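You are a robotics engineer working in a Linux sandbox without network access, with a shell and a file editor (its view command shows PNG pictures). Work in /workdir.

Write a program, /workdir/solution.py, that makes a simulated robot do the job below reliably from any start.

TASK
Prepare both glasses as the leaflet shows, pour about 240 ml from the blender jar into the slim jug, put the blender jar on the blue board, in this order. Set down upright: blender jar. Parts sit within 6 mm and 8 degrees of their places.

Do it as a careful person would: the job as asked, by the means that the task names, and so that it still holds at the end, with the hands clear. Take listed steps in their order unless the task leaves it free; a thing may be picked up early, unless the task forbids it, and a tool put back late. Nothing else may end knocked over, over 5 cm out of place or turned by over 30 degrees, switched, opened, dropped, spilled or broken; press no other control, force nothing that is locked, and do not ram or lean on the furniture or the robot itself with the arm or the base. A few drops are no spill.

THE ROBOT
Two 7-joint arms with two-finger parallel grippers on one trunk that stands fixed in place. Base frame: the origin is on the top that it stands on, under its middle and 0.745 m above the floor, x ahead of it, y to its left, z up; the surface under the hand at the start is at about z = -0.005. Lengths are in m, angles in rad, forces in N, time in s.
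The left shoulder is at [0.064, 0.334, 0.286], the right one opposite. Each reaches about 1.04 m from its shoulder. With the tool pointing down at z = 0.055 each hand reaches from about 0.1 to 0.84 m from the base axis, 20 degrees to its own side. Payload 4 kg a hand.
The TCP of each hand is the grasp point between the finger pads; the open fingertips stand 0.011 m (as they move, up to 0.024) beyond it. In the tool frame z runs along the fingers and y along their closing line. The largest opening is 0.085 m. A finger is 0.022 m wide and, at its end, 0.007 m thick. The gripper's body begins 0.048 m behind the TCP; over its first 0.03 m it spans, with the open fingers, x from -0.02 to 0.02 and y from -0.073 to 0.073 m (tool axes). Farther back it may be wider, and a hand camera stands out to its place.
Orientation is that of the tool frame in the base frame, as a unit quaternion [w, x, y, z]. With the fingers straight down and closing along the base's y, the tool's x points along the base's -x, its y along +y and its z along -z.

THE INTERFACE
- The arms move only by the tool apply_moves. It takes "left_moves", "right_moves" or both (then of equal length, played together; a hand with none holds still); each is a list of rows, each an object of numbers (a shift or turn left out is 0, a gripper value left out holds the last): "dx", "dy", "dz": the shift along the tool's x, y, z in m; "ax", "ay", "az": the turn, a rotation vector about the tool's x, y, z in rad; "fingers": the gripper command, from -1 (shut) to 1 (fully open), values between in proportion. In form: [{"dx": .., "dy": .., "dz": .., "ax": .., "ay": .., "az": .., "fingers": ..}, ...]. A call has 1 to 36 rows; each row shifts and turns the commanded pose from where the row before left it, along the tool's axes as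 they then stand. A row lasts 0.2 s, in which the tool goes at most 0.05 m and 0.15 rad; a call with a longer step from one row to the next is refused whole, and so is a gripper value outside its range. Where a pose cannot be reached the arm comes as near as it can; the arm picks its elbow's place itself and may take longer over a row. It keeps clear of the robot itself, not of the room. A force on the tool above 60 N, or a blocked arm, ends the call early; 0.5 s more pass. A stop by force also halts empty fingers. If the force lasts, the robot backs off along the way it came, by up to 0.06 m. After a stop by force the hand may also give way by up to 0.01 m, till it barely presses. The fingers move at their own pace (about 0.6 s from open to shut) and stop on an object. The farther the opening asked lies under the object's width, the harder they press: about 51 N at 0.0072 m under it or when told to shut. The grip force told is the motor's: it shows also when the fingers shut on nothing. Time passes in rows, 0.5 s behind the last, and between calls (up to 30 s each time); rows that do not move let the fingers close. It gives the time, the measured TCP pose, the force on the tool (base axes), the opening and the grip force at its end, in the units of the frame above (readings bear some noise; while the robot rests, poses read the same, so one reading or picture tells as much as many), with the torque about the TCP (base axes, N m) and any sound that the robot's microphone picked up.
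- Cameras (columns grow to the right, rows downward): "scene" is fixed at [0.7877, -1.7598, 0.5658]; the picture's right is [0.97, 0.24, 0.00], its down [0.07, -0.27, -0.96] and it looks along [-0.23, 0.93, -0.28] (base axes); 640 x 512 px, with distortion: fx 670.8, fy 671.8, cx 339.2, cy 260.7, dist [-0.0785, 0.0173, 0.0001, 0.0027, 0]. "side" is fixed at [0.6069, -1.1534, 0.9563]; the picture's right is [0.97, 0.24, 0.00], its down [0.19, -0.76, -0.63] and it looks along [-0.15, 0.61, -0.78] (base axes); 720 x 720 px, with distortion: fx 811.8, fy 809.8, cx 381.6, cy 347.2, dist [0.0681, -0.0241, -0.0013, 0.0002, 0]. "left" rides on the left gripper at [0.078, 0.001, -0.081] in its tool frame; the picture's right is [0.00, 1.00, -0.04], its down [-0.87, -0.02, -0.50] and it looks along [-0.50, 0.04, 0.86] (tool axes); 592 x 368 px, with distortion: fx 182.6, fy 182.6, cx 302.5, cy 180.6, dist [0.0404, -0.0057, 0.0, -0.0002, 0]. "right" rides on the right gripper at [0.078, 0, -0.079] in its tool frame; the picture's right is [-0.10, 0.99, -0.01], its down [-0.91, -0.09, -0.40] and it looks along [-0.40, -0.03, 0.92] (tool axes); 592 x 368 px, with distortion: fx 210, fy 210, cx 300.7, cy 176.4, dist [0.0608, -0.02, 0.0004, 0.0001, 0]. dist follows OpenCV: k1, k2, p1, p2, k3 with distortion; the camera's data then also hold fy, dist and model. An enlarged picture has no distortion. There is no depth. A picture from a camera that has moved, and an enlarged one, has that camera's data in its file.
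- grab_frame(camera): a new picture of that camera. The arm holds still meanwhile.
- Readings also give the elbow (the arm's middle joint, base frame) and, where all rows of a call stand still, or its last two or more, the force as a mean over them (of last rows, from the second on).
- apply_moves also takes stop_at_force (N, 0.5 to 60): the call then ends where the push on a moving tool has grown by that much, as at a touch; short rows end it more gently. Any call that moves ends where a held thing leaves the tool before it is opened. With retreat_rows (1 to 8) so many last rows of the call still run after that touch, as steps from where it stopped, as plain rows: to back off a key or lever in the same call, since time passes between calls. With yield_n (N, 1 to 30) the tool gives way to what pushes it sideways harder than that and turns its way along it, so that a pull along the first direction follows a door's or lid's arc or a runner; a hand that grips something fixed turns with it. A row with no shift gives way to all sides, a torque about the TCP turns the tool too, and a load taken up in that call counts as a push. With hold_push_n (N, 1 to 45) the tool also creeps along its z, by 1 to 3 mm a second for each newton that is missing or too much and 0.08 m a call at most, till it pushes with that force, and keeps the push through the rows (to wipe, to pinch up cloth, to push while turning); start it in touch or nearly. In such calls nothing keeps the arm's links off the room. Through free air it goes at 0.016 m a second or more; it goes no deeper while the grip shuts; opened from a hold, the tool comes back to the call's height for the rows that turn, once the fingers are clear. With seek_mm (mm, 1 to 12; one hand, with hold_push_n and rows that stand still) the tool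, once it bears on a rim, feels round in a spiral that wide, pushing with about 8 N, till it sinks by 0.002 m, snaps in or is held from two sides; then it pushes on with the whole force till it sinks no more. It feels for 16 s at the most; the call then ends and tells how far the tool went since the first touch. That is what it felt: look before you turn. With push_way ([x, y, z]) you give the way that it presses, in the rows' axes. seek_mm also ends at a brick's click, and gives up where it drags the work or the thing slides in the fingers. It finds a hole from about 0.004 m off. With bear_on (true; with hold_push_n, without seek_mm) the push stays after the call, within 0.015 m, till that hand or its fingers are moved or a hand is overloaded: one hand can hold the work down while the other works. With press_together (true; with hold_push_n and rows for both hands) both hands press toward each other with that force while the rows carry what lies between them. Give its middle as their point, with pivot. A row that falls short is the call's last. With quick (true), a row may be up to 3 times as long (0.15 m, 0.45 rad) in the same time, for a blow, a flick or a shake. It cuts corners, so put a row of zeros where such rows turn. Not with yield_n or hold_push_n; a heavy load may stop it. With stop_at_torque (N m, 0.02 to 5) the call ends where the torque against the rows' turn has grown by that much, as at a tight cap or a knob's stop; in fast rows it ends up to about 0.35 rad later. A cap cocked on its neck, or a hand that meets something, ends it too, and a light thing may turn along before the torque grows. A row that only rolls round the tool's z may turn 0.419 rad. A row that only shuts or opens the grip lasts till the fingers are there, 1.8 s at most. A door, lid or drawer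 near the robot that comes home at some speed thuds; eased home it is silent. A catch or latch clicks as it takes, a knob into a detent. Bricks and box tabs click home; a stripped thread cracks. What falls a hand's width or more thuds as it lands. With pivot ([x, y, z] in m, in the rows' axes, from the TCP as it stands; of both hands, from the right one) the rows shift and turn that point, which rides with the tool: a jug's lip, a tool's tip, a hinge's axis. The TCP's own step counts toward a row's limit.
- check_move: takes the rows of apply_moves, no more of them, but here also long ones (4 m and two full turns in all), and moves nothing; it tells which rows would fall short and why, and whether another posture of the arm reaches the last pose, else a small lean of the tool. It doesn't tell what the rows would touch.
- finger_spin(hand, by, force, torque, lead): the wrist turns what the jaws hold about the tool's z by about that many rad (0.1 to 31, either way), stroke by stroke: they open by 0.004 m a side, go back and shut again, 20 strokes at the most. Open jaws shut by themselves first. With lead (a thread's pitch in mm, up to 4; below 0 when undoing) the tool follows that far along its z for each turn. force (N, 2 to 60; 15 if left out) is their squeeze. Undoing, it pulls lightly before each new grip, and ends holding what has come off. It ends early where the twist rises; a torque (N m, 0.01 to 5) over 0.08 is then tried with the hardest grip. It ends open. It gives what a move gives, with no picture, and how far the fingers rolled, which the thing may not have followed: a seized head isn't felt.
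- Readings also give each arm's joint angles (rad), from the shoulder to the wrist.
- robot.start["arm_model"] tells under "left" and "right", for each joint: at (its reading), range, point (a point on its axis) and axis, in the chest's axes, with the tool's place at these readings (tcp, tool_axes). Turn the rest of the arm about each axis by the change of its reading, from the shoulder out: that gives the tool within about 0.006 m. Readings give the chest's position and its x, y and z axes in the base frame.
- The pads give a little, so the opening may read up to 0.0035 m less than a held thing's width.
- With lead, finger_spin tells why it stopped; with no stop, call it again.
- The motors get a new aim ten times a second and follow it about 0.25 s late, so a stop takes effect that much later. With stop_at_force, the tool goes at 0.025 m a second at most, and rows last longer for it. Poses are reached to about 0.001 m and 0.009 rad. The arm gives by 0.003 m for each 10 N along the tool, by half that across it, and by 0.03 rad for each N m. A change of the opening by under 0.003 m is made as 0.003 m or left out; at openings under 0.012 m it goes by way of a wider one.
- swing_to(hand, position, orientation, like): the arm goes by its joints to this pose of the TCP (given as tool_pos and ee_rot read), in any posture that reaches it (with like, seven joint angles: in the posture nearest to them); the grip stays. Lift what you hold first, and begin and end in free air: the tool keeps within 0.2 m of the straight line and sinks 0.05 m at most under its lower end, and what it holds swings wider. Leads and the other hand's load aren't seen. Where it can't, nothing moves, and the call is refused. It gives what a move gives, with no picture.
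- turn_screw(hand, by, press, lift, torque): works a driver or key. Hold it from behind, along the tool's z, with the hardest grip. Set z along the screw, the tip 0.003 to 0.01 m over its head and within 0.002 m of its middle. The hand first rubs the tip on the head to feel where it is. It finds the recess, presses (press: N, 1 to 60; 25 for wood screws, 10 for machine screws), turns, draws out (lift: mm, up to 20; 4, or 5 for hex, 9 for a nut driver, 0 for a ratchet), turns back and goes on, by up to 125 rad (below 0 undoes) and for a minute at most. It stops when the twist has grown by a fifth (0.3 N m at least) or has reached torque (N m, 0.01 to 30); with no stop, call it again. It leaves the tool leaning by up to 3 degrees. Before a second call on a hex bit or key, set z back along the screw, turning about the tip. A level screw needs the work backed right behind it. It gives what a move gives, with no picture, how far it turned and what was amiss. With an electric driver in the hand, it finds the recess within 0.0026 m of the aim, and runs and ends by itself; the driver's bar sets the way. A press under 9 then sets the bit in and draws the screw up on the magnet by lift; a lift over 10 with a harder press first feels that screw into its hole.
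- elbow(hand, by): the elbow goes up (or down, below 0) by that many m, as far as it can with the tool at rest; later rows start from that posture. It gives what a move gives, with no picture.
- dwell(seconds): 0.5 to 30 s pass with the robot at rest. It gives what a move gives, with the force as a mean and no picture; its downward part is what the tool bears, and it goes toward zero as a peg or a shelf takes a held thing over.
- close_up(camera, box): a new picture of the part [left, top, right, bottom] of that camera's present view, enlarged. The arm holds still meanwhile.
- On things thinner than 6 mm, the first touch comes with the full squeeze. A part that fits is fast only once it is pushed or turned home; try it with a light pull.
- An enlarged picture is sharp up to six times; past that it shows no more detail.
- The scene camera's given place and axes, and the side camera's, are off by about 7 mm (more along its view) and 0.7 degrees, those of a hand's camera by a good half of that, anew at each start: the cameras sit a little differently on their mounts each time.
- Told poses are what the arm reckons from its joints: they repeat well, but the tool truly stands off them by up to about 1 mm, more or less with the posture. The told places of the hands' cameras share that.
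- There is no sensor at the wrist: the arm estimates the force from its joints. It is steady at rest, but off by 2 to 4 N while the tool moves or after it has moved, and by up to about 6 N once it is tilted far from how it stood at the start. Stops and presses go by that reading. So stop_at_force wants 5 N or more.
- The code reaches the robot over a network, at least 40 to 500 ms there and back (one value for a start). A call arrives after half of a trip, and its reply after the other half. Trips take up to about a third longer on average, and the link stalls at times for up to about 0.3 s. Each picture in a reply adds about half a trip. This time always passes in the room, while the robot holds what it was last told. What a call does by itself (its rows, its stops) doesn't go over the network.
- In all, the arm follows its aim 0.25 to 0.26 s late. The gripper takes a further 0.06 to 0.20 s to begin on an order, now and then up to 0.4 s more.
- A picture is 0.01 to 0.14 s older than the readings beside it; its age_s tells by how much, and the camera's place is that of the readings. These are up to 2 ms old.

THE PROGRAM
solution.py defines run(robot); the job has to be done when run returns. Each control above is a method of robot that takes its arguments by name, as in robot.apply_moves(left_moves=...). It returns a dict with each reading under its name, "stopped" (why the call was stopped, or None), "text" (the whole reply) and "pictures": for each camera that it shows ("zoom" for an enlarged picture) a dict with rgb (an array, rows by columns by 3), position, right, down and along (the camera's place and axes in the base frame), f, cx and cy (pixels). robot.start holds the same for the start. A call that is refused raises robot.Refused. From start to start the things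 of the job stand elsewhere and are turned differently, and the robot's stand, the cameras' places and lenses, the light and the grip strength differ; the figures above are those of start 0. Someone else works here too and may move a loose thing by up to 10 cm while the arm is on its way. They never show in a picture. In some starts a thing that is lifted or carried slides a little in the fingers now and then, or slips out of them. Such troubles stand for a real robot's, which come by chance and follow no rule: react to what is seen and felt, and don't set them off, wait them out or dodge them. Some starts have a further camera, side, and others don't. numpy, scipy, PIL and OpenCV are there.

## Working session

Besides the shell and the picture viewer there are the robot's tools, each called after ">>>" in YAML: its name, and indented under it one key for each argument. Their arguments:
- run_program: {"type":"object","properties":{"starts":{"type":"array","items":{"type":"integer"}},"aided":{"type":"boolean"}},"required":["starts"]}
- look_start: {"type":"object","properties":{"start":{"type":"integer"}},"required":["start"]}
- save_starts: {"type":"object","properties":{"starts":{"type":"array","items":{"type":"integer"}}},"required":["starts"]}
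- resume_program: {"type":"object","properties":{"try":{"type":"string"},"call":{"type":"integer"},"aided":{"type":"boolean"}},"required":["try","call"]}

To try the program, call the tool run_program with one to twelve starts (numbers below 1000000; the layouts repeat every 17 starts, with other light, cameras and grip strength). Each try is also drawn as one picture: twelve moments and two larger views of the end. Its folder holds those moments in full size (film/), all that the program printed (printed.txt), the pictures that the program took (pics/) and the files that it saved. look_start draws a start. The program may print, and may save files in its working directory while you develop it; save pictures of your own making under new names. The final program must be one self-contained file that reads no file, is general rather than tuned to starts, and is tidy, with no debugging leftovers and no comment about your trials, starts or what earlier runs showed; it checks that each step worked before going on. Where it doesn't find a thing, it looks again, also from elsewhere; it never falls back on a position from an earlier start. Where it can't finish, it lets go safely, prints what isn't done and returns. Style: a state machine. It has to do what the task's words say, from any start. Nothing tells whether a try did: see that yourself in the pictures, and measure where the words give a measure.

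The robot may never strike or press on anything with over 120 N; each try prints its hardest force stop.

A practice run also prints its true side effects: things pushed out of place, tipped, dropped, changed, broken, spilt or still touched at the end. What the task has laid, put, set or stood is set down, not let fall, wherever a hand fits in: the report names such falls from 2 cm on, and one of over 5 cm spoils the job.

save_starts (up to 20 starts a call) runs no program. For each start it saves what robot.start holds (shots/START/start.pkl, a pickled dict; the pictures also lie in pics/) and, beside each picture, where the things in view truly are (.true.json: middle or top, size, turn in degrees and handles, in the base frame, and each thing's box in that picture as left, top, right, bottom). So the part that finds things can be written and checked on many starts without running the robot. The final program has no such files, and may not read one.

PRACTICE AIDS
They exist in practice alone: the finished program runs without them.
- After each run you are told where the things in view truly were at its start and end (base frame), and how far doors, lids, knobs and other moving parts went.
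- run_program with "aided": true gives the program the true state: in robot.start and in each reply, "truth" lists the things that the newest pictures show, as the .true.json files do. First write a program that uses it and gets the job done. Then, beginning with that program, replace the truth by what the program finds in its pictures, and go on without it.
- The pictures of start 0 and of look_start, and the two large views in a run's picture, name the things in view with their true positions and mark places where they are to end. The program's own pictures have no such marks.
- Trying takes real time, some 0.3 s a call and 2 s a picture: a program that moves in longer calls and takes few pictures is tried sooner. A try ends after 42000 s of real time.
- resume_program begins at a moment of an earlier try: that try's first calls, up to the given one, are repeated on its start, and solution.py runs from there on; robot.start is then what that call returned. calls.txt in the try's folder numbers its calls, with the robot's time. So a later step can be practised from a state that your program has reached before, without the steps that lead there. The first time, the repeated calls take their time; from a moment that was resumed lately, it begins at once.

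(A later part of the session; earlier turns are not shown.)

```bash
cd /workdir && cat src/c_view.py src/d_shapes.py src/e_find.py
```

```text
# ---------------------------------------------------------------- pictures

class View:
    """One picture with its camera. `hidden` are balls (x, y, z, radius) in the camera's frame that block it."""

    def __init__(self, picture, mount=STILL, hidden=()):
        self.rgb = np.ascontiguousarray(picture["rgb"], np.uint8)
        axes = np.column_stack([picture[axis] for axis in ("right", "down", "along")])
        self.told = Pose(np.array(picture["position"], float), axes)
        self.pose = chain(self.told, mount)
        self.focal = np.array([picture["f"], picture.get("fy", picture["f"])], float)
        self.centre = np.array([picture["cx"], picture["cy"]], float)
        self.dist = np.array(picture.get("dist", np.zeros(5)), float)
        rows, columns = self.rgb.shape[:2]
        rays = self.rays(np.dstack(np.meshgrid(np.arange(2, columns, 4), np.arange(2, rows, 4))))
        clear = np.ones(rays.shape[:2], np.float32)
        for ball in hidden:
            distance = np.linalg.norm(ball[:3])
            clear[rays @ ball[:3] > np.sqrt(distance ** 2 - ball[3] ** 2)] = 0
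        self.clear = cv2.resize(clear, (columns, rows))

    def rays(self, pixels):
        """Unit sight lines in the camera's frame."""
        flat = (np.reshape(pixels, (-1, 1, 2)) - self.centre) / self.focal
        flat = cv2.undistortPoints(flat, np.eye(3), self.dist)[:, 0]
        return unit(np.column_stack([flat, np.ones(len(flat))])).reshape(*np.shape(pixels)[:-1], 3)

    def project(self, points):
        local = (points - self.pose.p) @ self.pose.R
        depth = np.maximum(local[..., 2], np.hypot(local[..., 0], local[..., 1]) / 2)
        x, y = local[..., 0] / depth, local[..., 1] / depth
        k1, k2, p1, p2 = self.dist[:4]
        r2 = x * x + y * y
        gain = 1 + r2 * (k1 + k2 * r2) + 2 * (p1 * y + p2 * x) + 9 * (r2 > 3)
        return np.stack([x * gain + p2 * r2, y * gain + p1 * r2], axis=-1) * self.focal + self.centre

    def sample(self, points, blur=0.0):
        """The colours at a grid of points, and whether each is in sight."""
        at = self.project(points).astype(np.float32)
        rgb = self.rgb.astype(np.float32)
        if blur > 0.5:
            rgb = cv2.GaussianBlur(rgb, (0, 0), blur)
        return (cv2.remap(rgb, at, None, cv2.INTER_LINEAR, borderMode=cv2.BORDER_REPLICATE),
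                cv2.remap(self.clear, at, None, cv2.INTER_LINEAR))

    def greens(self):
        """The same view, white where it shows the green of a lime's peel and black elsewhere."""
        r, g, b = np.moveaxis(cv2.GaussianBlur(self.rgb.astype(np.float32), (0, 0), 0.7), 2, 0)
        green = np.clip(((g - b) / (g + 12) - 0.3) / 0.2, 0, 1) * np.clip((g / (r + 1) - 0.85) / 0.15, 0, 1)
        view = copy(self)
        view.rgb = np.dstack([255 * green] * 3)
        return view


def grid(frame, half, step):
    """Points on the frame's xy plane, to `half` either side of its origin; columns run along x."""
    along = np.arange(-round(half / step), round(half / step) + 1) * step
    return frame.p + along[None, :, None] * frame.R[:, 0] + along[:, None, None] * frame.R[:, 1]


def camera_mount(views, board):
    """How the hand camera truly sits against its told place: the fit that makes sight lines to the same spots meet."""
    sift = cv2.SIFT_create(contrastThreshold=0.015, enable_precise_upscale=True)
    step = 0.0015
    plane = grid(board, 0.6, step)
    spots = []
    for view in views:
        rgb, clear = view.sample(plane)
        keys, looks = sift.detectAndCompute(rgb.astype(np.uint8), cv2.erode(np.uint8(clear > 0.99), np.ones((9, 9))))
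        if len(keys) > 10:
            places = plane[0, 0] + cv2.KeyPoint_convert(keys) * step @ board.R.T[:2]
            spots.append((view, unit((places - view.pose.p) @ view.pose.R), looks))
    pairs = []
    for (a, rays_a, looks_a), (b, rays_b, looks_b) in combinations(spots, 2):
        same = [m for m, rival in cv2.BFMatcher().knnMatch(looks_a, looks_b, k=2) if m.distance < 0.8 * rival.distance]
        pairs.append((a.told, b.told, rays_a[[m.queryIdx for m in same]], rays_b[[m.trainIdx for m in same]]))

    def mount(x):
        return Pose(x[:3] * 0.003, turn(x[3:] * 0.006))

    def misses(x):
        found = []
        for a, b, rays_a, rays_b in pairs:
            a, b = chain(a, mount(x)), chain(b, mount(x))
            normal_a, normal_b = np.cross(a.p - b.p, rays_a @ a.R.T), np.cross(a.p - b.p, rays_b @ b.R.T)
            found.append(np.sum(normal_a * (rays_b @ b.R.T), 1) / np.sqrt(np.sum(normal_a ** 2 + normal_b ** 2, 1)))
        return np.concatenate(found) / 0.0015

    x = np.zeros(6)
    for limit in (20, 3):
        good = np.abs(misses(x)) < limit
        x = least_squares(lambda x: np.r_[misses(x)[good], x / 2], x, loss="cauchy").x
    if good.sum() < 40:
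        raise Trouble("too little is seen to check the hand camera's mount")
    return mount(x)


def edges(views, frame, half, step):
    """The edges that the views agree on, if they lie in the frame's xy plane.

    Each cell holds a vector at twice the angle of the edge's normal, whatever the contrast or its sign.
    """
    points = grid(frame, half, step)
    total, sight = np.zeros((*points.shape[:2], 2), np.float32), np.zeros(points.shape[:2], np.float32)
    for view in views:
        rgb, clear = view.sample(points, 0.5 * step * view.focal[0] / np.linalg.norm(frame.p - view.pose.p))
        shade = cv2.GaussianBlur(np.log(rgb + 20), (0, 0), 0.6)
        gx, gy = cv2.Scharr(shade, -1, 1, 0) / 32, cv2.Scharr(shade, -1, 0, 1) / 32
        around = cv2.GaussianBlur((gx * gx + gy * gy).mean(2), (0, 0), 2.0)
        clear = cv2.erode(clear, np.ones((5, 5)))
        total += np.dstack([(gx * gx - gy * gy).mean(2), 2 * (gx * gy).mean(2)]) * (clear / (around + 1e-4))[..., None]
        sight += clear
    return total / np.maximum(sight, max(1, len(views) / 3))[..., None]


def stencil(lines, cells, step):
    """Polylines (complex x + iy) drawn the way `edges` would show them."""
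    drawn = np.zeros((2 * cells + 1, 2 * cells + 1), complex)
    for line in lines:
        run = np.r_[0, np.cumsum(np.abs(np.diff(line)))]
        points = np.interp(np.arange(0, run[-1], step / 3), run, line) / step
        spots = np.round(points[1:] + cells * (1 + 1j))
        np.add.at(drawn, (spots.imag.astype(int), spots.real.astype(int)), -np.exp(2j * np.angle(np.diff(points))))
    return np.dstack([drawn.real, drawn.imag]).astype(np.float32)


def scan(shape, views, guess, reach, step, turns=(0.0,), count=1):
    """The poses near the guess, shifted and turned in its xy plane, where the shape's outlines fit best.

    A shape maps the eye's place (in the thing's frame) to its outlines: {height: polylines}.
    """
    eye = (np.mean([view.pose.p for view in views], 0) - guess.p) @ guess.R
    cells = int(max(np.abs(line).max() for lines in shape(eye).values() for line in lines) / step * 1.15) + 2
    span = round(reach / step)
    fields = {z: edges(views, shifted(guess, z * guess.R[:, 2]), (cells + span) * step, step) for z in shape(eye)}
    scores = []
    for angle in turns:
        drawn = {z: stencil([line * np.exp(1j * angle) for line in lines], cells, step)
                 for z, lines in shape(eye @ yawed(angle)).items()}
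        score = sum(cv2.matchTemplate(fields[z], drawn[z], cv2.TM_CCORR) for z in drawn)
        scores.append(cv2.GaussianBlur(score, (0, 0), 0.6) / sum(np.linalg.norm(d, axis=2).sum() for d in drawn.values()))
    scores, places = np.array(scores), grid(guess, span * step, step)
    found = []
    for _ in range(count):
        best, row, column = np.unravel_index(scores.argmax(), scores.shape)
        away, askew = np.linalg.norm(places - places[row, column], axis=2), wrap(np.array(turns) - turns[best])
        crest = np.maximum(scores[:, away < 4 * step] - 0.85 * scores.max(), 1e-12) * (np.abs(askew) < 0.3)[:, None]
        place = np.average(places[away < 4 * step], 0, crest.sum(0))
        found.append(Match(Pose(place, guess.R @ yawed(turns[best] + np.average(askew, 0, crest.sum(1)))), scores.max()))
        scores[:, away < 0.03] = 0
    return found


# ---------------------------------------------------------------- the things

ROUND = np.exp(1j * np.linspace(0, 2 * np.pi, 73))
BOARD_HALF, BOARD_TOP = (0.35, 0.185), 0.007
SEATS, SEAT_TOP, SAUCER_FLOOR, GLASS_HEIGHT = (-0.062, 0.062), 0.012, 0.004, 0.079
JAR_RADIUS, JAR_HEIGHT, JUG_RADIUS, JUG_HEIGHT = 0.045, 0.113, 0.034, 0.136
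ICE_RIDGES = [np.array(ridge) / 1000 for ridge in (
    (-3.6 + 14.2j, -2.1 + 10.6j, 1.9 + 8.7j, 6.6 + 8.7j), (2.8 + 1.9j, 7.5 + 0.9j, 11.9 - 1.7j, 14.7 - 4.9j),
    (1.9 - 1.3j, 0.6 - 6j, -0.4 - 9.8j, -0.6 - 13.2j), (-10.8 + 7.9j, -4.7 + 7.4j, -1.3 + 5.3j, 2.3j),
    (5.8 - 7j, 6.6 - 9.8j, 9.4 - 11.5j))]
ICE_SKIN = np.array([way / np.linalg.norm(way, 7) * (0.0179, 0.0165, 0.0148)
                     for way in product(np.linspace(-1, 1, 9), repeat=3) if max(map(abs, way)) == 1])


def oblong(x, y):
    return np.array([x + 1j * y, -x + 1j * y, -x - 1j * y, x - 1j * y, x + 1j * y])


def bar(inner, outer, half):
    """A handle's top bar from above: two sides and a round end."""
    return np.r_[inner - 1j * half, outer - half - 1j * half * ROUND[:37:4], inner + 1j * half]


def fixed(outlines):
    return lambda eye: outlines


def ice_cube(eye):
    """A rounded cube's outline as the eye sees it, and the ridges on its top that tell which way round it lies."""
    shadow = (ICE_SKIN + (ICE_SKIN - eye) * ICE_SKIN[:, 2:] / (eye[2] - ICE_SKIN[:, 2:]))[:, :2]
    hull = cv2.convexHull(np.float32(shadow * 1000))[:, 0] @ [0.001, 0.001j]
    return {0.0: [np.r_[hull, hull[0]]], 0.014: ICE_RIDGES}


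# count: how many there are; period: the turn after which it looks the same (0: round); rest: the height of its
# origin where it waits; sure: the score that proves it; posts: upright cylinders (x, y, top, radius, height) round it.
Kind = namedtuple("Kind", "name count period rest sure posts shape")
STAND = Kind("stand", 1, np.pi, 0.0, 0.65, tuple((x, 0, SEAT_TOP, 0.07, SEAT_TOP) for x in SEATS),
             fixed({0.0115: [oblong(0.122, 0.062)] + [0.041 * ROUND + x for x in SEATS]}))
SAUCER = Kind("saucer", 2, 0, 0.0, 0.6, ((0, 0, 0.018, 0.05, 0.018),),
              fixed({0.016: [0.05 * ROUND, 0.0463 * ROUND], 0.004: [0.0393 * ROUND]}))
GLASS = Kind("glass", 2, 0, 0.0, 0.75, ((0, 0, GLASS_HEIGHT, 0.037, GLASS_HEIGHT),),
             fixed({0.078: [0.0358 * ROUND, 0.0346 * ROUND], 0.003: [0.035 * ROUND]}))
DISH = Kind("ice dish", 1, np.pi, 0.0, 0.9, tuple((x, 0, 0.012, 0.042, 0.012) for x in (-0.029, 0.029)),
            fixed({0.011: [0.0695 * ROUND.real + 0.0425j * ROUND.imag]}))
ICE = Kind("ice cube", 2, 2 * np.pi, 0.019, 0.58, ((0, 0, 0.015, 0.02, 0.03),), ice_cube)
LIME = Kind("lime wheel", 2, np.pi, 0.0355, 0.7, tuple((x, 0, 0.022, 0.008, 0.044) for x in (-0.014, 0, 0.014)),
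            fixed({0.0: [oblong(0.022, 0.0032)]}))
JAR_HANDLE, JUG_HANDLE = {0.104: [bar(0.046, 0.08, 0.0063)]}, {0.118: [bar(0.036, 0.071, 0.006)]}
JUG_MOUTH = {0.135: [0.0335 * ROUND], 0.123: [0.031 * ROUND], 0.108: [0.0315 * ROUND]}
JAR = Kind("blender jar", 1, 2 * np.pi, 0.0, 0.75,
           ((0, 0, JAR_HEIGHT, JAR_RADIUS, 0.05), (0, 0, 0.063, 0.039, 0.063), (0.066, 0, 0.11, 0.015, 0.075)),
           fixed({JAR_HEIGHT: [JAR_RADIUS * ROUND], **JAR_HANDLE}))
JUG = Kind("slim jug", 1, 2 * np.pi, 0.0, 0.55, ((0, 0, JUG_HEIGHT, 0.036, JUG_HEIGHT), (0.058, 0, 0.125, 0.015, 0.09)),
           fixed({**JUG_MOUTH, **JUG_HANDLE}))
HANDLES = {JAR: fixed(JAR_HANDLE), JUG: fixed(JUG_HANDLE)}


def on_stand(kind, side):
    """Where the leaflet puts this part, in the stand's frame (y away from the reader)."""
    foot = np.array([SEATS[side], 0, SEAT_TOP + SAUCER_FLOOR])
    if kind is LIME:
        angle = rad((150, 30)[side])
        return Pose(foot + 0.035 * toward(angle) + (GLASS_HEIGHT - 0.0045) * UP, yawed(angle))
    return Pose(foot + {SAUCER: -SAUCER_FLOOR, GLASS: 0.0, ICE: 0.019}[kind] * UP, np.eye(3))


def skin(kind):
    """Points (x, y, z, 0) round the tops and feet of the thing's posts."""
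    return np.array([(x + radius * spot.real, y + radius * spot.imag, z, 0)
                     for x, y, top, radius, height in kind.posts for z in (top, top - height) for spot in ROUND[:-1:4]])


def look_alike_turns(kind):
    return np.arange(0, 2 * np.pi - 0.01, kind.period or rad(15))


def telling_turns(kind, step):
    return np.arange(0, max(kind.period - 0.01, 0.01), step)


# ---------------------------------------------------------------- finding them

def blue_board(views):
    """Roughly where the board lies: the oblong that covers the most blue. Its y points away from the first view."""
    frame, step = Pose(np.array([0.4, 0.0, BOARD_TOP]), np.eye(3)), 0.008
    plane = grid(frame, 1.4, step)
    blue = np.zeros(plane.shape[:2], np.float32)
    for view in views:
        rgb, clear = view.sample(plane)
        tint = np.log((rgb[..., 2] + 15) / (rgb[..., 0] + 15))
        blue = np.maximum(blue, clear * np.clip((tint - np.median(tint[clear > 0.5]) - 0.2) / 0.2, 0, 1))
    fits = []
    for angle in rad(np.arange(0, 180, 2)):
        local = grid(STILL, 0.42, step) @ yawed(angle)
        cover = cv2.filter2D(blue, -1, np.float32((np.abs(local[..., :2]) < BOARD_HALF).all(2)))
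        fits.append(Match(Pose(plane.reshape(-1, 3)[cover.argmax()], yawed(angle)), cover.max() * step ** 2))
    board, area = max(fits, key=lambda fit: fit.score)
    if area < np.prod(BOARD_HALF):
        raise Trouble("the blue board is not in sight")
    return board if board.R[:, 1] @ (board.p - views[0].pose.p) > 0 else Pose(board.p, board.R @ yawed(np.pi))


def sweep(score, values):
    """The middle of the peak that the score has over these values, and the peak's height."""
    scores = np.array([score(value) for value in values])
    near = np.abs(np.arange(len(values)) - scores.argmax()) < 4
    return np.average(values, weights=near * np.maximum(scores - 0.8 * scores.max(), 1e-12)), scores.max()


def green_spots(views, frame, count):
    """Where in the frame's xy plane the views agree that there is something lime green."""
    plane = grid(frame, 0.45, 0.002)
    green = cv2.GaussianBlur(sum(rgb[..., 0] * clear for rgb, clear in (view.greens().sample(plane) for view in views)), (0, 0), 5)
    found = []
    for _ in range(count):
        found.append(Match(Pose(plane.reshape(-1, 3)[green.argmax()], frame.R), green.max()))
        green[apart(plane, found[-1].pose.p) < 0.04] = 0
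    return found


def fit(kind, view, guess, reach):
    """The best match for the thing near the guess, however it is turned, in a close picture."""
    views = [view.greens() if kind is LIME else view]
    rough = scan(kind.shape, views, guess, reach, 0.001, telling_turns(kind, rad(5)))[0].pose
    if kind in HANDLES:
        rough = scan(HANDLES[kind], views, rough, 0, 0.001, telling_turns(kind, rad(1.25)))[0].pose
    turns = rad(np.arange(-6, 7)) if kind.period else [0.0]
    return max((scan(kind.shape, views, spun(rough, quarter * np.pi / 2), 0.003, 0.0005, turns)[0]
                for quarter in range(4 if kind is ICE else 1)), key=lambda match: match.score)


class Eye:
    """The camera on the right hand."""

    def __init__(self, robot, arm):
        self.robot, self.arm = robot, arm
        self.lens = View(robot.start["pictures"]["right"])
        self.place = chain(inverse(arm.pose), self.lens.told)
        self.mount = STILL

    def stance(self, point, swivel, tilt):
        """The tool pose that has the camera at this point."""
        R = yawed(self.arm.home_heading(point) + rad(swivel)) @ FINGERS_DOWN @ pitched(rad(tilt))
        return Pose(point - R @ self.place.p, R)

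    def picture(self, points=None, mask_fingers=True):
        """A new picture: all that the camera sees, or enlarged round these points."""
        if points is None:
            picture = self.robot.grab_frame(camera="right")["pictures"]["right"]
        else:
            self.lens.pose = chain(self.arm.pose, self.place)
            pixels, size = self.lens.project(points), np.array(self.lens.rgb.shape[1::-1])
            first = np.clip(pixels.min(0), 0, size - 40)
            box = [int(v) for v in (*first, *np.clip(pixels.max(0), first + 40, size))]
            picture = self.robot.close_up(camera="right", box=box)["pictures"]["zoom"]
        balls = hand_balls(self.arm.width) + (0, 0, 0, 0.004)
        return View(picture, self.mount, placed_at(inverse(self.place), balls[(balls[:, 2] > -0.085) & mask_fingers]))

    def picture_of(self, kind, pose, margin=0.02):
        points = placed_at(pose, skin(kind))[:, :3]
        return self.picture(np.vstack([points + margin * way for way in toward(rad(np.arange(0, 360, 45)))]))
```

```bash
cd /workdir && cat src/f_juice.py src/g_plan.py src/h_bench.py
```

```text
# ---------------------------------------------------------------- the juice

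WANTED_ML, CLOSE_ENOUGH_ML = 240, 20
Bore = namedtuple("Bore", "floor top radius flare")
BORES = {JAR: Bore(0.022, JAR_HEIGHT, 0.0416, 0.083), JUG: Bore(0.004, 0.112, 0.029, 0.0)}
# side: the jar's bearing from the jug; skew: how far its handle is turned from there. While it is still upright,
# these two are greater by orbit and twist, and it keeps `back` from the jug's middle and `rise` higher up.
Pour = namedtuple("Pour", "jug side skew orbit twist back rise", defaults=(0.0, 0.0, 0.075, 0.0))


def bore_radius(bore, z):
    return bore.radius - bore.flare * (bore.top - z)


def millilitres(bore, level, tilt=0.0):
    """What the vessel holds when the juice stands at this level on the wall toward which it is tilted."""
    z = np.linspace(bore.floor, bore.top, 400)
    radius = bore_radius(bore, z)
    chord = np.clip(((level - z) / max(np.tan(tilt), 1e-3) - bore_radius(bore, level)) / radius, -1, 1)
    return 1e6 * (bore.top - bore.floor) * np.mean(radius ** 2 * (np.arccos(-chord) + chord * np.sqrt(1 - chord ** 2)))


def brim_tilt(ml):
    """The tilt at which this much juice just reaches the jar's lip."""
    tilts = rad(np.arange(88, 0, -1))
    return np.interp(ml, [millilitres(BORES[JAR], JAR_HEIGHT, tilt) for tilt in tilts], tilts)


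def juice_level(bore, sights):
    """The height at which the juice's edge fits all (view, vessel's pose) pairs, and how well it fits."""
    def score(z):
        edge = fixed({0.0: [bore_radius(bore, z) * np.exp(1j * np.linspace(-1, 1, 25))]})
        return np.mean([scan(edge, [view], Pose(pose.p + z * UP, yawed(bearing(pose.p - view.pose.p))), 0, 0.0006)[0].score
                        for view, pose in sights])

    return sweep(score, np.arange(bore.floor, bore.top - 0.008, 0.0008))


def jar_in_hand(view, guess, level):
    """Where the held jar is, which may have sagged from the upright guess.

    Its rim, the juice's level edge and the handle's corner tell. The search is over the rim's x, y, z and the sag.
    """
    mouth, bore = shifted(guess, JAR_HEIGHT * UP), BORES[JAR]
    eye, ring = (view.pose.p - mouth.p) @ mouth.R, ROUND[::2]
    corner = 0.072 + 0.006 * np.exp(1j * np.linspace(-0.7, 0.7, 5))
    tries = np.array([[-0.002, 0.0, -0.008, rad(6)]])
    for step, spans, counts in ((0.0008, (0.01, 0.003, 0.012, rad(10)), (31, 10, 25, 11)),
                                (0.0006, (0.0008, 0.0003, 0.0008, rad(1.5)), (5, 3, 5, 5)),
                                (0.0005, (0.0004, 0.0002, 0.0004, rad(0.7)), (5, 3, 5, 5))):
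        offsets = spans * np.array(list(product(*(np.linspace(-1, 1, count) for count in counts))))
        tries = (tries[:, None] + offsets).reshape(-1, 4)
        x, y, z, sag = tries.T[:, :, None]
        shore = level - bore_radius(bore, level) * np.tan(sag) * ring.real
        field, scores = edges([view], mouth, 0.09, step), 0
        sharp = (cv2.GaussianBlur(field, (0, 0), 0.8) - cv2.GaussianBlur(field, (0, 0), 2.0)) @ [1, 1j]
        for weight, spot, height in ((0.5, 0.0446 * ring, 0.0), (0.15, corner, -0.01),
                                     (0.35, bore_radius(bore, shore) * ring, shore - JAR_HEIGHT)):
            tipped = x + 1j * z + (spot.real + 1j * height) * np.exp(1j * sag)
            seen = (tipped.real + 1j * (spot.imag + y) - complex(*eye[:2])) * eye[2] / (eye[2] - tipped.imag)
            cell = (seen + complex(*eye[:2])) / step + len(field) // 2 * (1 + 1j)
            found, along = map_coordinates(sharp, [cell.imag, cell.real], order=1), np.gradient(cell, axis=1)
            scores = scores - weight * np.mean((found * np.conj(along) / along).real, 1)
        tries = tries[np.argsort(-scores)[:60]]
    best = tries.mean(0)
    R = guess.R @ pitched(-best[3])
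    return Match(Pose(mouth.p + mouth.R @ best[:3] - JAR_HEIGHT * R[:, 2], R), scores.max())


def jug_shows(view, jug, jar):
    """Whether the jug's mouth shows at its place, as far as that is in the picture and not behind the held jar."""
    eye, mouth = view.pose.p, jar.p + JAR_HEIGHT * jar.R[:, 2]
    rim = jug.p + JUG_HEIGHT * UP + JUG_RADIUS * toward(np.angle(ROUND))
    free = apart(eye + (rim - eye) * (mouth - eye)[2] / (rim - eye)[:, 2:], mouth) > JAR_RADIUS + 0.002
    share = np.mean(view.sample(rim[None])[1] * free)
    return scan(fixed(JUG_MOUTH), [view], jug, 0.004, 0.001)[0].score > 0.45 * (share - 0.1)


def pouring(pour, tilt):
    """The jar's pose at this tilt: its lip comes over the jug's middle, with its wall just clear of the jug's rim."""
    early, high = np.interp(tilt, rad([0, 16]), [1, 0]), np.interp(tilt, rad([8, 26]), [1, 0])
    back = np.interp(tilt, rad([0, 16, 20, 28, 45, 70]), [pour.back, 0.017, 0.01, 0.0, 0.003, 0.006])
    side, wall = pour.side + early * pour.orbit, tilt + BORES[JAR].flare
    above = max(0.012 if tilt > rad(20) else 0.062, (JUG_RADIUS - 0.003 + 0.007 / np.cos(wall) - back) / np.tan(wall))
    R = yawed(side) @ pitched(-tilt)
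    lip = pour.jug.p + (JUG_HEIGHT + above + high * pour.rise) * UP + back * toward(side)
    return Pose(lip - R @ (-JAR_RADIUS, 0, JAR_HEIGHT), R @ yawed(pour.skew + early * pour.twist))


def pour_tilts(have_ml, pour_ml):
    """One tilt for each row. A thin stream clings to the jar and a thick one is wider than the jug,
    so the stream starts briskly, keeps an even flow and is cut off briskly."""
    first, last = brim_tilt(have_ml), brim_tilt(have_ml - pour_ml) + rad(5.5)
    steady = [brim_tilt(ml) + rad(8.5) for ml in np.arange(have_ml, have_ml - pour_ml, -11)]
    return np.r_[first + rad([-6, 1.5]), [tilt for tilt in steady if tilt < last], last - rad([0, 0, 8, 16, 20])]


# ---------------------------------------------------------------- grips and ways

def pinch(spot, width, lean, roll=0, swivel=0):
    """The tool's pose on a thing with the fingertips at this spot; the angles are in degrees."""
    R = yawed(rad(swivel)) @ pitched(rad(lean)) @ yawed(rad(roll)) @ FINGERS_DOWN
    return backed(Pose(np.array(spot, float), R), fingertip(width))


# On the jar's handle, with the fingertips' corners against the jar's wall, which keeps it from sagging.
POURING_HOLD = pinch((0.0485, 0, 0.0715), 0.013, 30)
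TURNING_HOLDS = [backed(pinch((0.071, 0, 0.099), 0.013, lean, roll), -0.02)
                 for roll, leans in ((0, range(0, 61, 10)), (180, range(-30, 31, 10))) for lean in leans]
ROCKING_HOLD = pinch((0, 0, 0.051), 0.072, -20)
ICE_RELEASE = Pose(np.array([0.003, -0.0005, 0.035]), pitched(rad(4)))

# The openings to come with, to ask for, to expect and to leave with; lead: the length of the straight way in and out.
Grip = namedtuple("Grip", "open ask width release lead holds")
GRIPS = {
    SAUCER: Grip(0.014, 0.0, 0.004, 0.013, 0.035, [pinch((0.0412, 0, 0.0075), 0.004, 37, roll) for roll in (-90, 90)]),
    GLASS: Grip(WIDEST, 0.064, 0.072, WIDEST, 0.04, [pinch((0, 0, 0.045), 0.072, lean) for lean in (-15, 0, 15)]),
    ICE: Grip(0.044, 0.026, 0.033, 0.038, 0.06, [pinch((-0.0015, 0, -0.005), 0.033, -4, roll) for roll in (0, 180)]),
    LIME: Grip(0.025, 0.003, 0.006, 0.02, 0.042,
               [backed(pinch((0, 0, 0), 0.006, lean), 0.0085) for lean in range(-30, 31, 5)]),
    JAR: Grip(0.028, 0.0, 0.013, 0.026, 0.04, TURNING_HOLDS)}
Plan = namedtuple("Plan", "strain choice")


def shortlist(plans, count):
    return sorted(plans, key=lambda plan: plan.strain)[:count]


def easiest(plans):
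    return shortlist(plans, 1)[0]


class Space:
    """Rates poses and ways by how near they come to things and to the joints' ends. A strain of 1 is too near."""

    def __init__(self, arm, board, things):
        self.arm, self.board = arm, board
        self.posts = np.vstack([np.zeros((0, 5))] + [placed_at(pose, kind.posts) for kind, pose in things])

    def crowding(self, balls, spare=None):
        """The strain from the posts, except those round the point `spare`, and from the leaflet behind the board."""
        posts = self.posts if spare is None else self.posts[apart(self.posts[:, :3], spare) > self.posts[:, 3]]
        out = np.stack([apart(balls[:, None, :3], posts[:, :3]) - posts[:, 3], balls[:, None, 2] - posts[:, 2]])
        _, y, z, radius = placed_at(inverse(self.board), balls).T
        leaflet = np.maximum(BOARD_HALF[1] + 0.005 + 0.4 * z - y, z - 0.27)
        gaps = np.column_stack([np.linalg.norm(np.maximum(out, 0), axis=0) + np.minimum(out.max(0), 0), leaflet])
        return np.exp(-(gaps - radius[:, None]).min(0) / 0.006).sum()

    def strain(self, poses, balls, spare=None):
        reach = np.exp(-self.arm.ease(poses) / 0.15)
        return reach + self.crowding(np.vstack([placed_at(pose, balls) for pose in poses]), spare)

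    def grasp(self, kind, pose, hold):
        grip, tool = GRIPS[kind], chain(pose, hold)
        return self.strain([tool, backed(tool, grip.lead), shifted(tool, 0.03 * UP)], hand_balls(grip.open), pose.p)

    def route(self, kind, hold, start, goal, lifted=True):
        """The tool poses that carry the thing level and low from above start to above goal, or else slide it there."""
        grip = GRIPS[kind]
        balls = np.vstack([hand_balls(grip.width), placed_at(inverse(hold), skin(kind))])
        line, spin = goal.p - start.p, bearing((goal.R @ start.R.T)[:, 0])
        arcs = product(np.arange(0, 0.13, 0.025), (0.2, 1.0), (0.0, -0.1, 0.1)) if lifted else [(0.0, 0.0, 0.0)]
        plans = []
        for angle, (rise, slope, bow) in product((spin, spin - np.copysign(2 * np.pi, spin)), arcs):
            t = np.linspace(0, 1, int(max(abs(angle) / 0.25, (np.linalg.norm(line) + 2 * abs(bow)) / 0.025, 10)) + 2)
            points = start.p + np.outer(t, line) + np.outer(np.sin(np.pi * t), bow * toward(bearing(line) + np.pi / 2))
            points[:, 2] = np.minimum(start.p[2] + slope * t, goal.p[2] + slope * (1 - t))
            points[:, 2] = np.minimum(points[:, 2], max(start.p[2], goal.p[2]) + rise) + lifted * grip.lead
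            poses = [chain(Pose(point, yawed(part * angle) @ start.R), hold) for part, point in zip(t, points)]
            plans.append(Plan(self.strain(poses, balls) + rise + 1.5 * abs(bow) + 0.02 * abs(angle), poses))
        return easiest(plans)

    def transfer(self, kind, source, goal):
        """The hold, and the look-alike poses of source and goal, that make the part easiest to move."""
        plans = []
        for hold in GRIPS[kind].holds:
            ends = [shortlist((Plan(self.grasp(kind, spun(end, angle), hold), spun(end, angle))
                               for angle in look_alike_turns(kind)), 2) for end in (source, goal)]
            plans += [Plan(a.strain + b.strain + hold.R[2, 2] + 1, (hold, a.choice, b.choice)) for a, b in product(*ends)]
        return easiest(Plan(strain + self.route(kind, *choice).strain, choice) for strain, choice in shortlist(plans, 6))

    def holding_jar(self, jars, spare=None):
        """The strain of holding the jar in these poses."""
        return (self.crowding(np.vstack([placed_at(jar, skin(JAR)) for jar in jars]), spare)
                + self.strain([chain(jar, POURING_HOLD) for jar in jars], hand_balls(GRIPS[JAR].width)))

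    def pour(self, jug):
        """The easiest way to pour into the jug."""
        def best(pours, tilts):
            return min(pours, key=lambda pour: (
                self.holding_jar([pouring(pour, tilt) for tilt in rad(tilts)], jug.p) + 3 * (pour.rise - pour.back)
                + 0.2 * abs(pour.skew) + 0.15 * (abs(pour.orbit) + abs(pour.twist))))

        flowing, coming = (20, 30, 45, 60, 78), (0, 4, 8, 12, 16, 20)
        rough = best((Pour(jug, *rad(angles)) for angles in product(range(0, 360, 8), (-30, 0, 30))), flowing)
        fine = best((Pour(jug, rough.side + rad(side), rough.skew + rad(skew))
                     for side, skew in product(range(-6, 7, 2), range(-10, 11, 5))), flowing)
        ways = product(rad([-20, -10, 0, 10, 20]), rad(np.arange(-60, 61, 15)), (0.075, 0.045), (0.0, 0.025, 0.05))
        return best((Pour(jug, fine.side, fine.skew, *way) for way in ways if abs(fine.skew + way[1]) < 1.5), coming)

    def standing_place(self, jar, hold, lifted=True, next_use=lambda pose: 0.0):
        """A free place near the jar, well inside the board, where it can be stood with this hold."""
        spots = [spot for spot in grid(self.board, BOARD_HALF[0], 0.025).reshape(-1, 3)
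                 if inside(self.board, spot, JAR_RADIUS + 0.015)
                 and np.all(apart(self.posts[:, :3], spot) - self.posts[:, 3] > JAR_RADIUS + 0.01)]
        if not spots:
            raise Trouble("there is no free place for the jar on the board")
        poses = [Pose(spot, yawed(angle)) for spot in sorted(spots, key=lambda spot: apart(spot, jar.p))[:25]
                 for angle in rad(np.arange(0, 360, 20))]
        plans = [Plan(self.grasp(JAR, pose, hold) + self.crowding(placed_at(pose, skin(JAR))) + apart(pose.p, jar.p), pose)
                 for pose in poses]
        plans = shortlist((Plan(strain + next_use(pose), pose) for strain, pose in shortlist(plans, 200)), 12)
        return easiest(Plan(strain + self.route(JAR, hold, jar, pose, lifted).strain, pose) for strain, pose in plans)


def inside(board, point, margin):
    return np.all(np.abs((point - board.p) @ board.R)[:2] < np.array(BOARD_HALF) - margin)


# ---------------------------------------------------------------- the bench

# The camera's places over the board (x, y, height), each with the hand's swivel and tilt in degrees.
VIEWPOINTS = [((0.0, 0.0, 0.4), -17, 17), ((-0.17, 0.0, 0.34), -110, 25), ((0.12, -0.1, 0.32), -105, 0),
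              ((0.03, -0.14, 0.33), -60, 42), ((0.2, 0.02, 0.33), -30, 40), ((0.12, 0.04, 0.34), 65, 15),
              ((-0.1, -0.08, 0.32), 90, 45), ((-0.03, -0.03, 0.31), 25, -5)]
CRUISE, LOOK_HEIGHT = 0.19, 0.29


class Bench:
    """Keeps track of where the things are, and looks for them."""

    def __init__(self, arm, eye, board):
        self.arm, self.eye, self.board = arm, eye, board
        self.stand = None
        self.loose = {}
        self.placed = set()
        self.surveys = 0

    def things(self):
        loose = [(kind, pose) for kind, poses in self.loose.items() for pose in poses[:self.missing(kind)]]
        return loose + [(kind, chain(self.stand, on_stand(kind, side))) for kind, side in self.placed]

    def missing(self, kind):
        return kind.count - sum((kind, side) in self.placed for side in (0, 1))

    def space(self):
        return Space(self.arm, self.board, self.things())

    def cruising(self, pose):
        return shifted(pose, max(self.board.p[2] + CRUISE - pose.p[2], 0) * UP)

    def go(self, pose, width):
        """Bring the empty hand to this pose, over the tops of the things."""
        arm, start, goal = self.arm, self.cruising(self.arm.aim), self.cruising(pose)
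        middle = self.eye.stance(self.board.p + (LOOK_HEIGHT + 0.01) * UP, 0, 0)
        straight = arm.ease(arm.way(start, goal)) > min(arm.ease([start, goal]), 0.1) - 0.15
        arm.move(start, *([] if straight else [middle]), goal, pose, width=width, rest=3)

    def look_from(self, point, target):
        """Bring the camera to the point, so that it has the target in sight and clear of the fingers."""
        space, plans = self.space(), []
        for swivel, tilt in product(range(-90, 91, 30), range(4, 45, 8)):
            pose = self.eye.stance(point, swivel, tilt)
            right, down, _ = unit(target - point) @ chain(pose, self.eye.place).R
            askance = 0.1 * right ** 2 + 0.6 * (down + 0.06) ** 2
            plans.append(Plan(space.strain([pose], hand_balls(WIDEST)) + 0.0005 * abs(swivel) + askance, pose))
        self.go(easiest(plans).choice, WIDEST)
        self.arm.raise_elbow()

    def look_at(self, kind, guess, aside=0.0):
        """A close picture from above the guess, and the thing's pose in it (None if it isn't there)."""
        self.look_from(at_height(guess.p + aside, self.board.p[2] + LOOK_HEIGHT), guess.p)
        view = self.eye.picture_of(kind, guess, 0.022)
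        pose, score = fit(kind, view, guess, 0.02)
        if kind is STAND and score > kind.sure:
            pose = self.note_stand(pose)
        return view, pose if score > kind.sure else None

    def note_stand(self, pose):
        self.stand = pose if pose.R[:, 0] @ self.board.R[:, 0] > 0 else spun(pose, np.pi)
        self.loose[STAND] = [self.stand]
        return self.stand

    def raise_board(self, by):
        self.board, self.stand = shifted(self.board, by * UP), shifted(self.stand, by * UP)
        self.loose = {kind: [shifted(pose, by * UP) for pose in poses] for kind, poses in self.loose.items()}

    def survey(self):
        """Picture the board from all round, each time from other places, and note the likely places of all things."""
        views, aside = [], 0.025 * min(self.surveys, 1) * toward(2.4 * self.surveys)
        for place, swivel, tilt in VIEWPOINTS:
            self.go(self.eye.stance(self.board.p + self.board.R @ place + aside, swivel, tilt), WIDEST)
            views.append(self.eye.picture())
        self.surveys += 1
        if self.eye.mount is STILL:
            self.eye.mount = camera_mount(views, self.board)
            for view in views:
                view.pose = chain(view.told, self.eye.mount)
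        self.board = scan(fixed({0.0: [oblong(*BOARD_HALF)]}), views, self.board, 0.1, 0.003, rad(np.arange(-6, 6.1, 0.5)))[0].pose
        self.loose = {}
        self.note_stand(scan(STAND.shape, views, self.board, 0.4, 0.002, telling_turns(STAND, rad(4)))[0].pose)
        if self.surveys == 1:
            self.raise_board(sweep(lambda z: scan(STAND.shape, views, shifted(self.stand, z * UP), 0.008, 0.001)[0].score,
                                   np.arange(-0.021, 0.022, 0.003))[0])
        for kind in (JAR, SAUCER, DISH, GLASS, JUG, LIME, ICE):
            self.loose[kind] = self.likely_places(kind, views)[:self.missing(kind) + 2 * (self.surveys > 1)]

    def likely_places(self, kind, views):
        frame = shifted(self.board, kind.rest * UP)
        if kind is LIME:
            matches = green_spots(views, frame, 16)
        else:
            matches = scan(kind.shape, views, frame, 0.42, 0.002, telling_turns(kind, rad(15)), 16)
        matches.sort(key=lambda match: -match.score * (1 if inside(self.board, match.pose.p, 0) else 0.2))
        taken = [pose.p for other, pose in self.things() if other not in (STAND, DISH)]
        places = [pose for pose, _ in matches if all(apart(pose.p, point) > 0.03 for point in taken)]
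        if kind is ICE:
            return [Pose(at_height(post, frame.p[2]), frame.R) for post in placed_at(self.loose[DISH][0], DISH.posts)] + places
        return places

    def locate(self, kind):
        """The exact pose of a loose thing of this kind; of two, the one nearer to the robot."""
        for attempt in range(3):
            if attempt:
                self.survey()
            places, count = self.loose[kind], self.missing(kind)
            places[:count] = sorted(places[:count], key=lambda pose: apart(pose.p, self.arm.shoulder))
            while places:
                _, pose = self.look_at(kind, places[0])
                if pose and apart(pose.p, places[0].p) > 0.012:
                    _, pose = self.look_at(kind, pose)
                if pose:
                    places[0] = pose
                    return pose
                del places[0]
        raise Trouble(f"no {kind.name} is found")

    def juice(self, kind):
        """How high the juice stands in the jar or the jug, from slanting looks into it: None if its edge stays faint."""
        pose, sights = self.locate(kind), []
        for angle in rad([-40, -170, -75, -140]):
            self.look_from(pose.p + self.board.R @ toward(angle) * 0.075 + 0.31 * UP, pose.p + 0.1 * UP)
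            view = self.eye.picture_of(kind, pose, 0.008)
            sights.append((view, fit(kind, view, pose, 0.006).pose))
            if len(sights) > 1:
                level, score = juice_level(BORES[kind], sights)
                if score > 1.3 - 0.15 * len(sights):
                    return level
        return None
```

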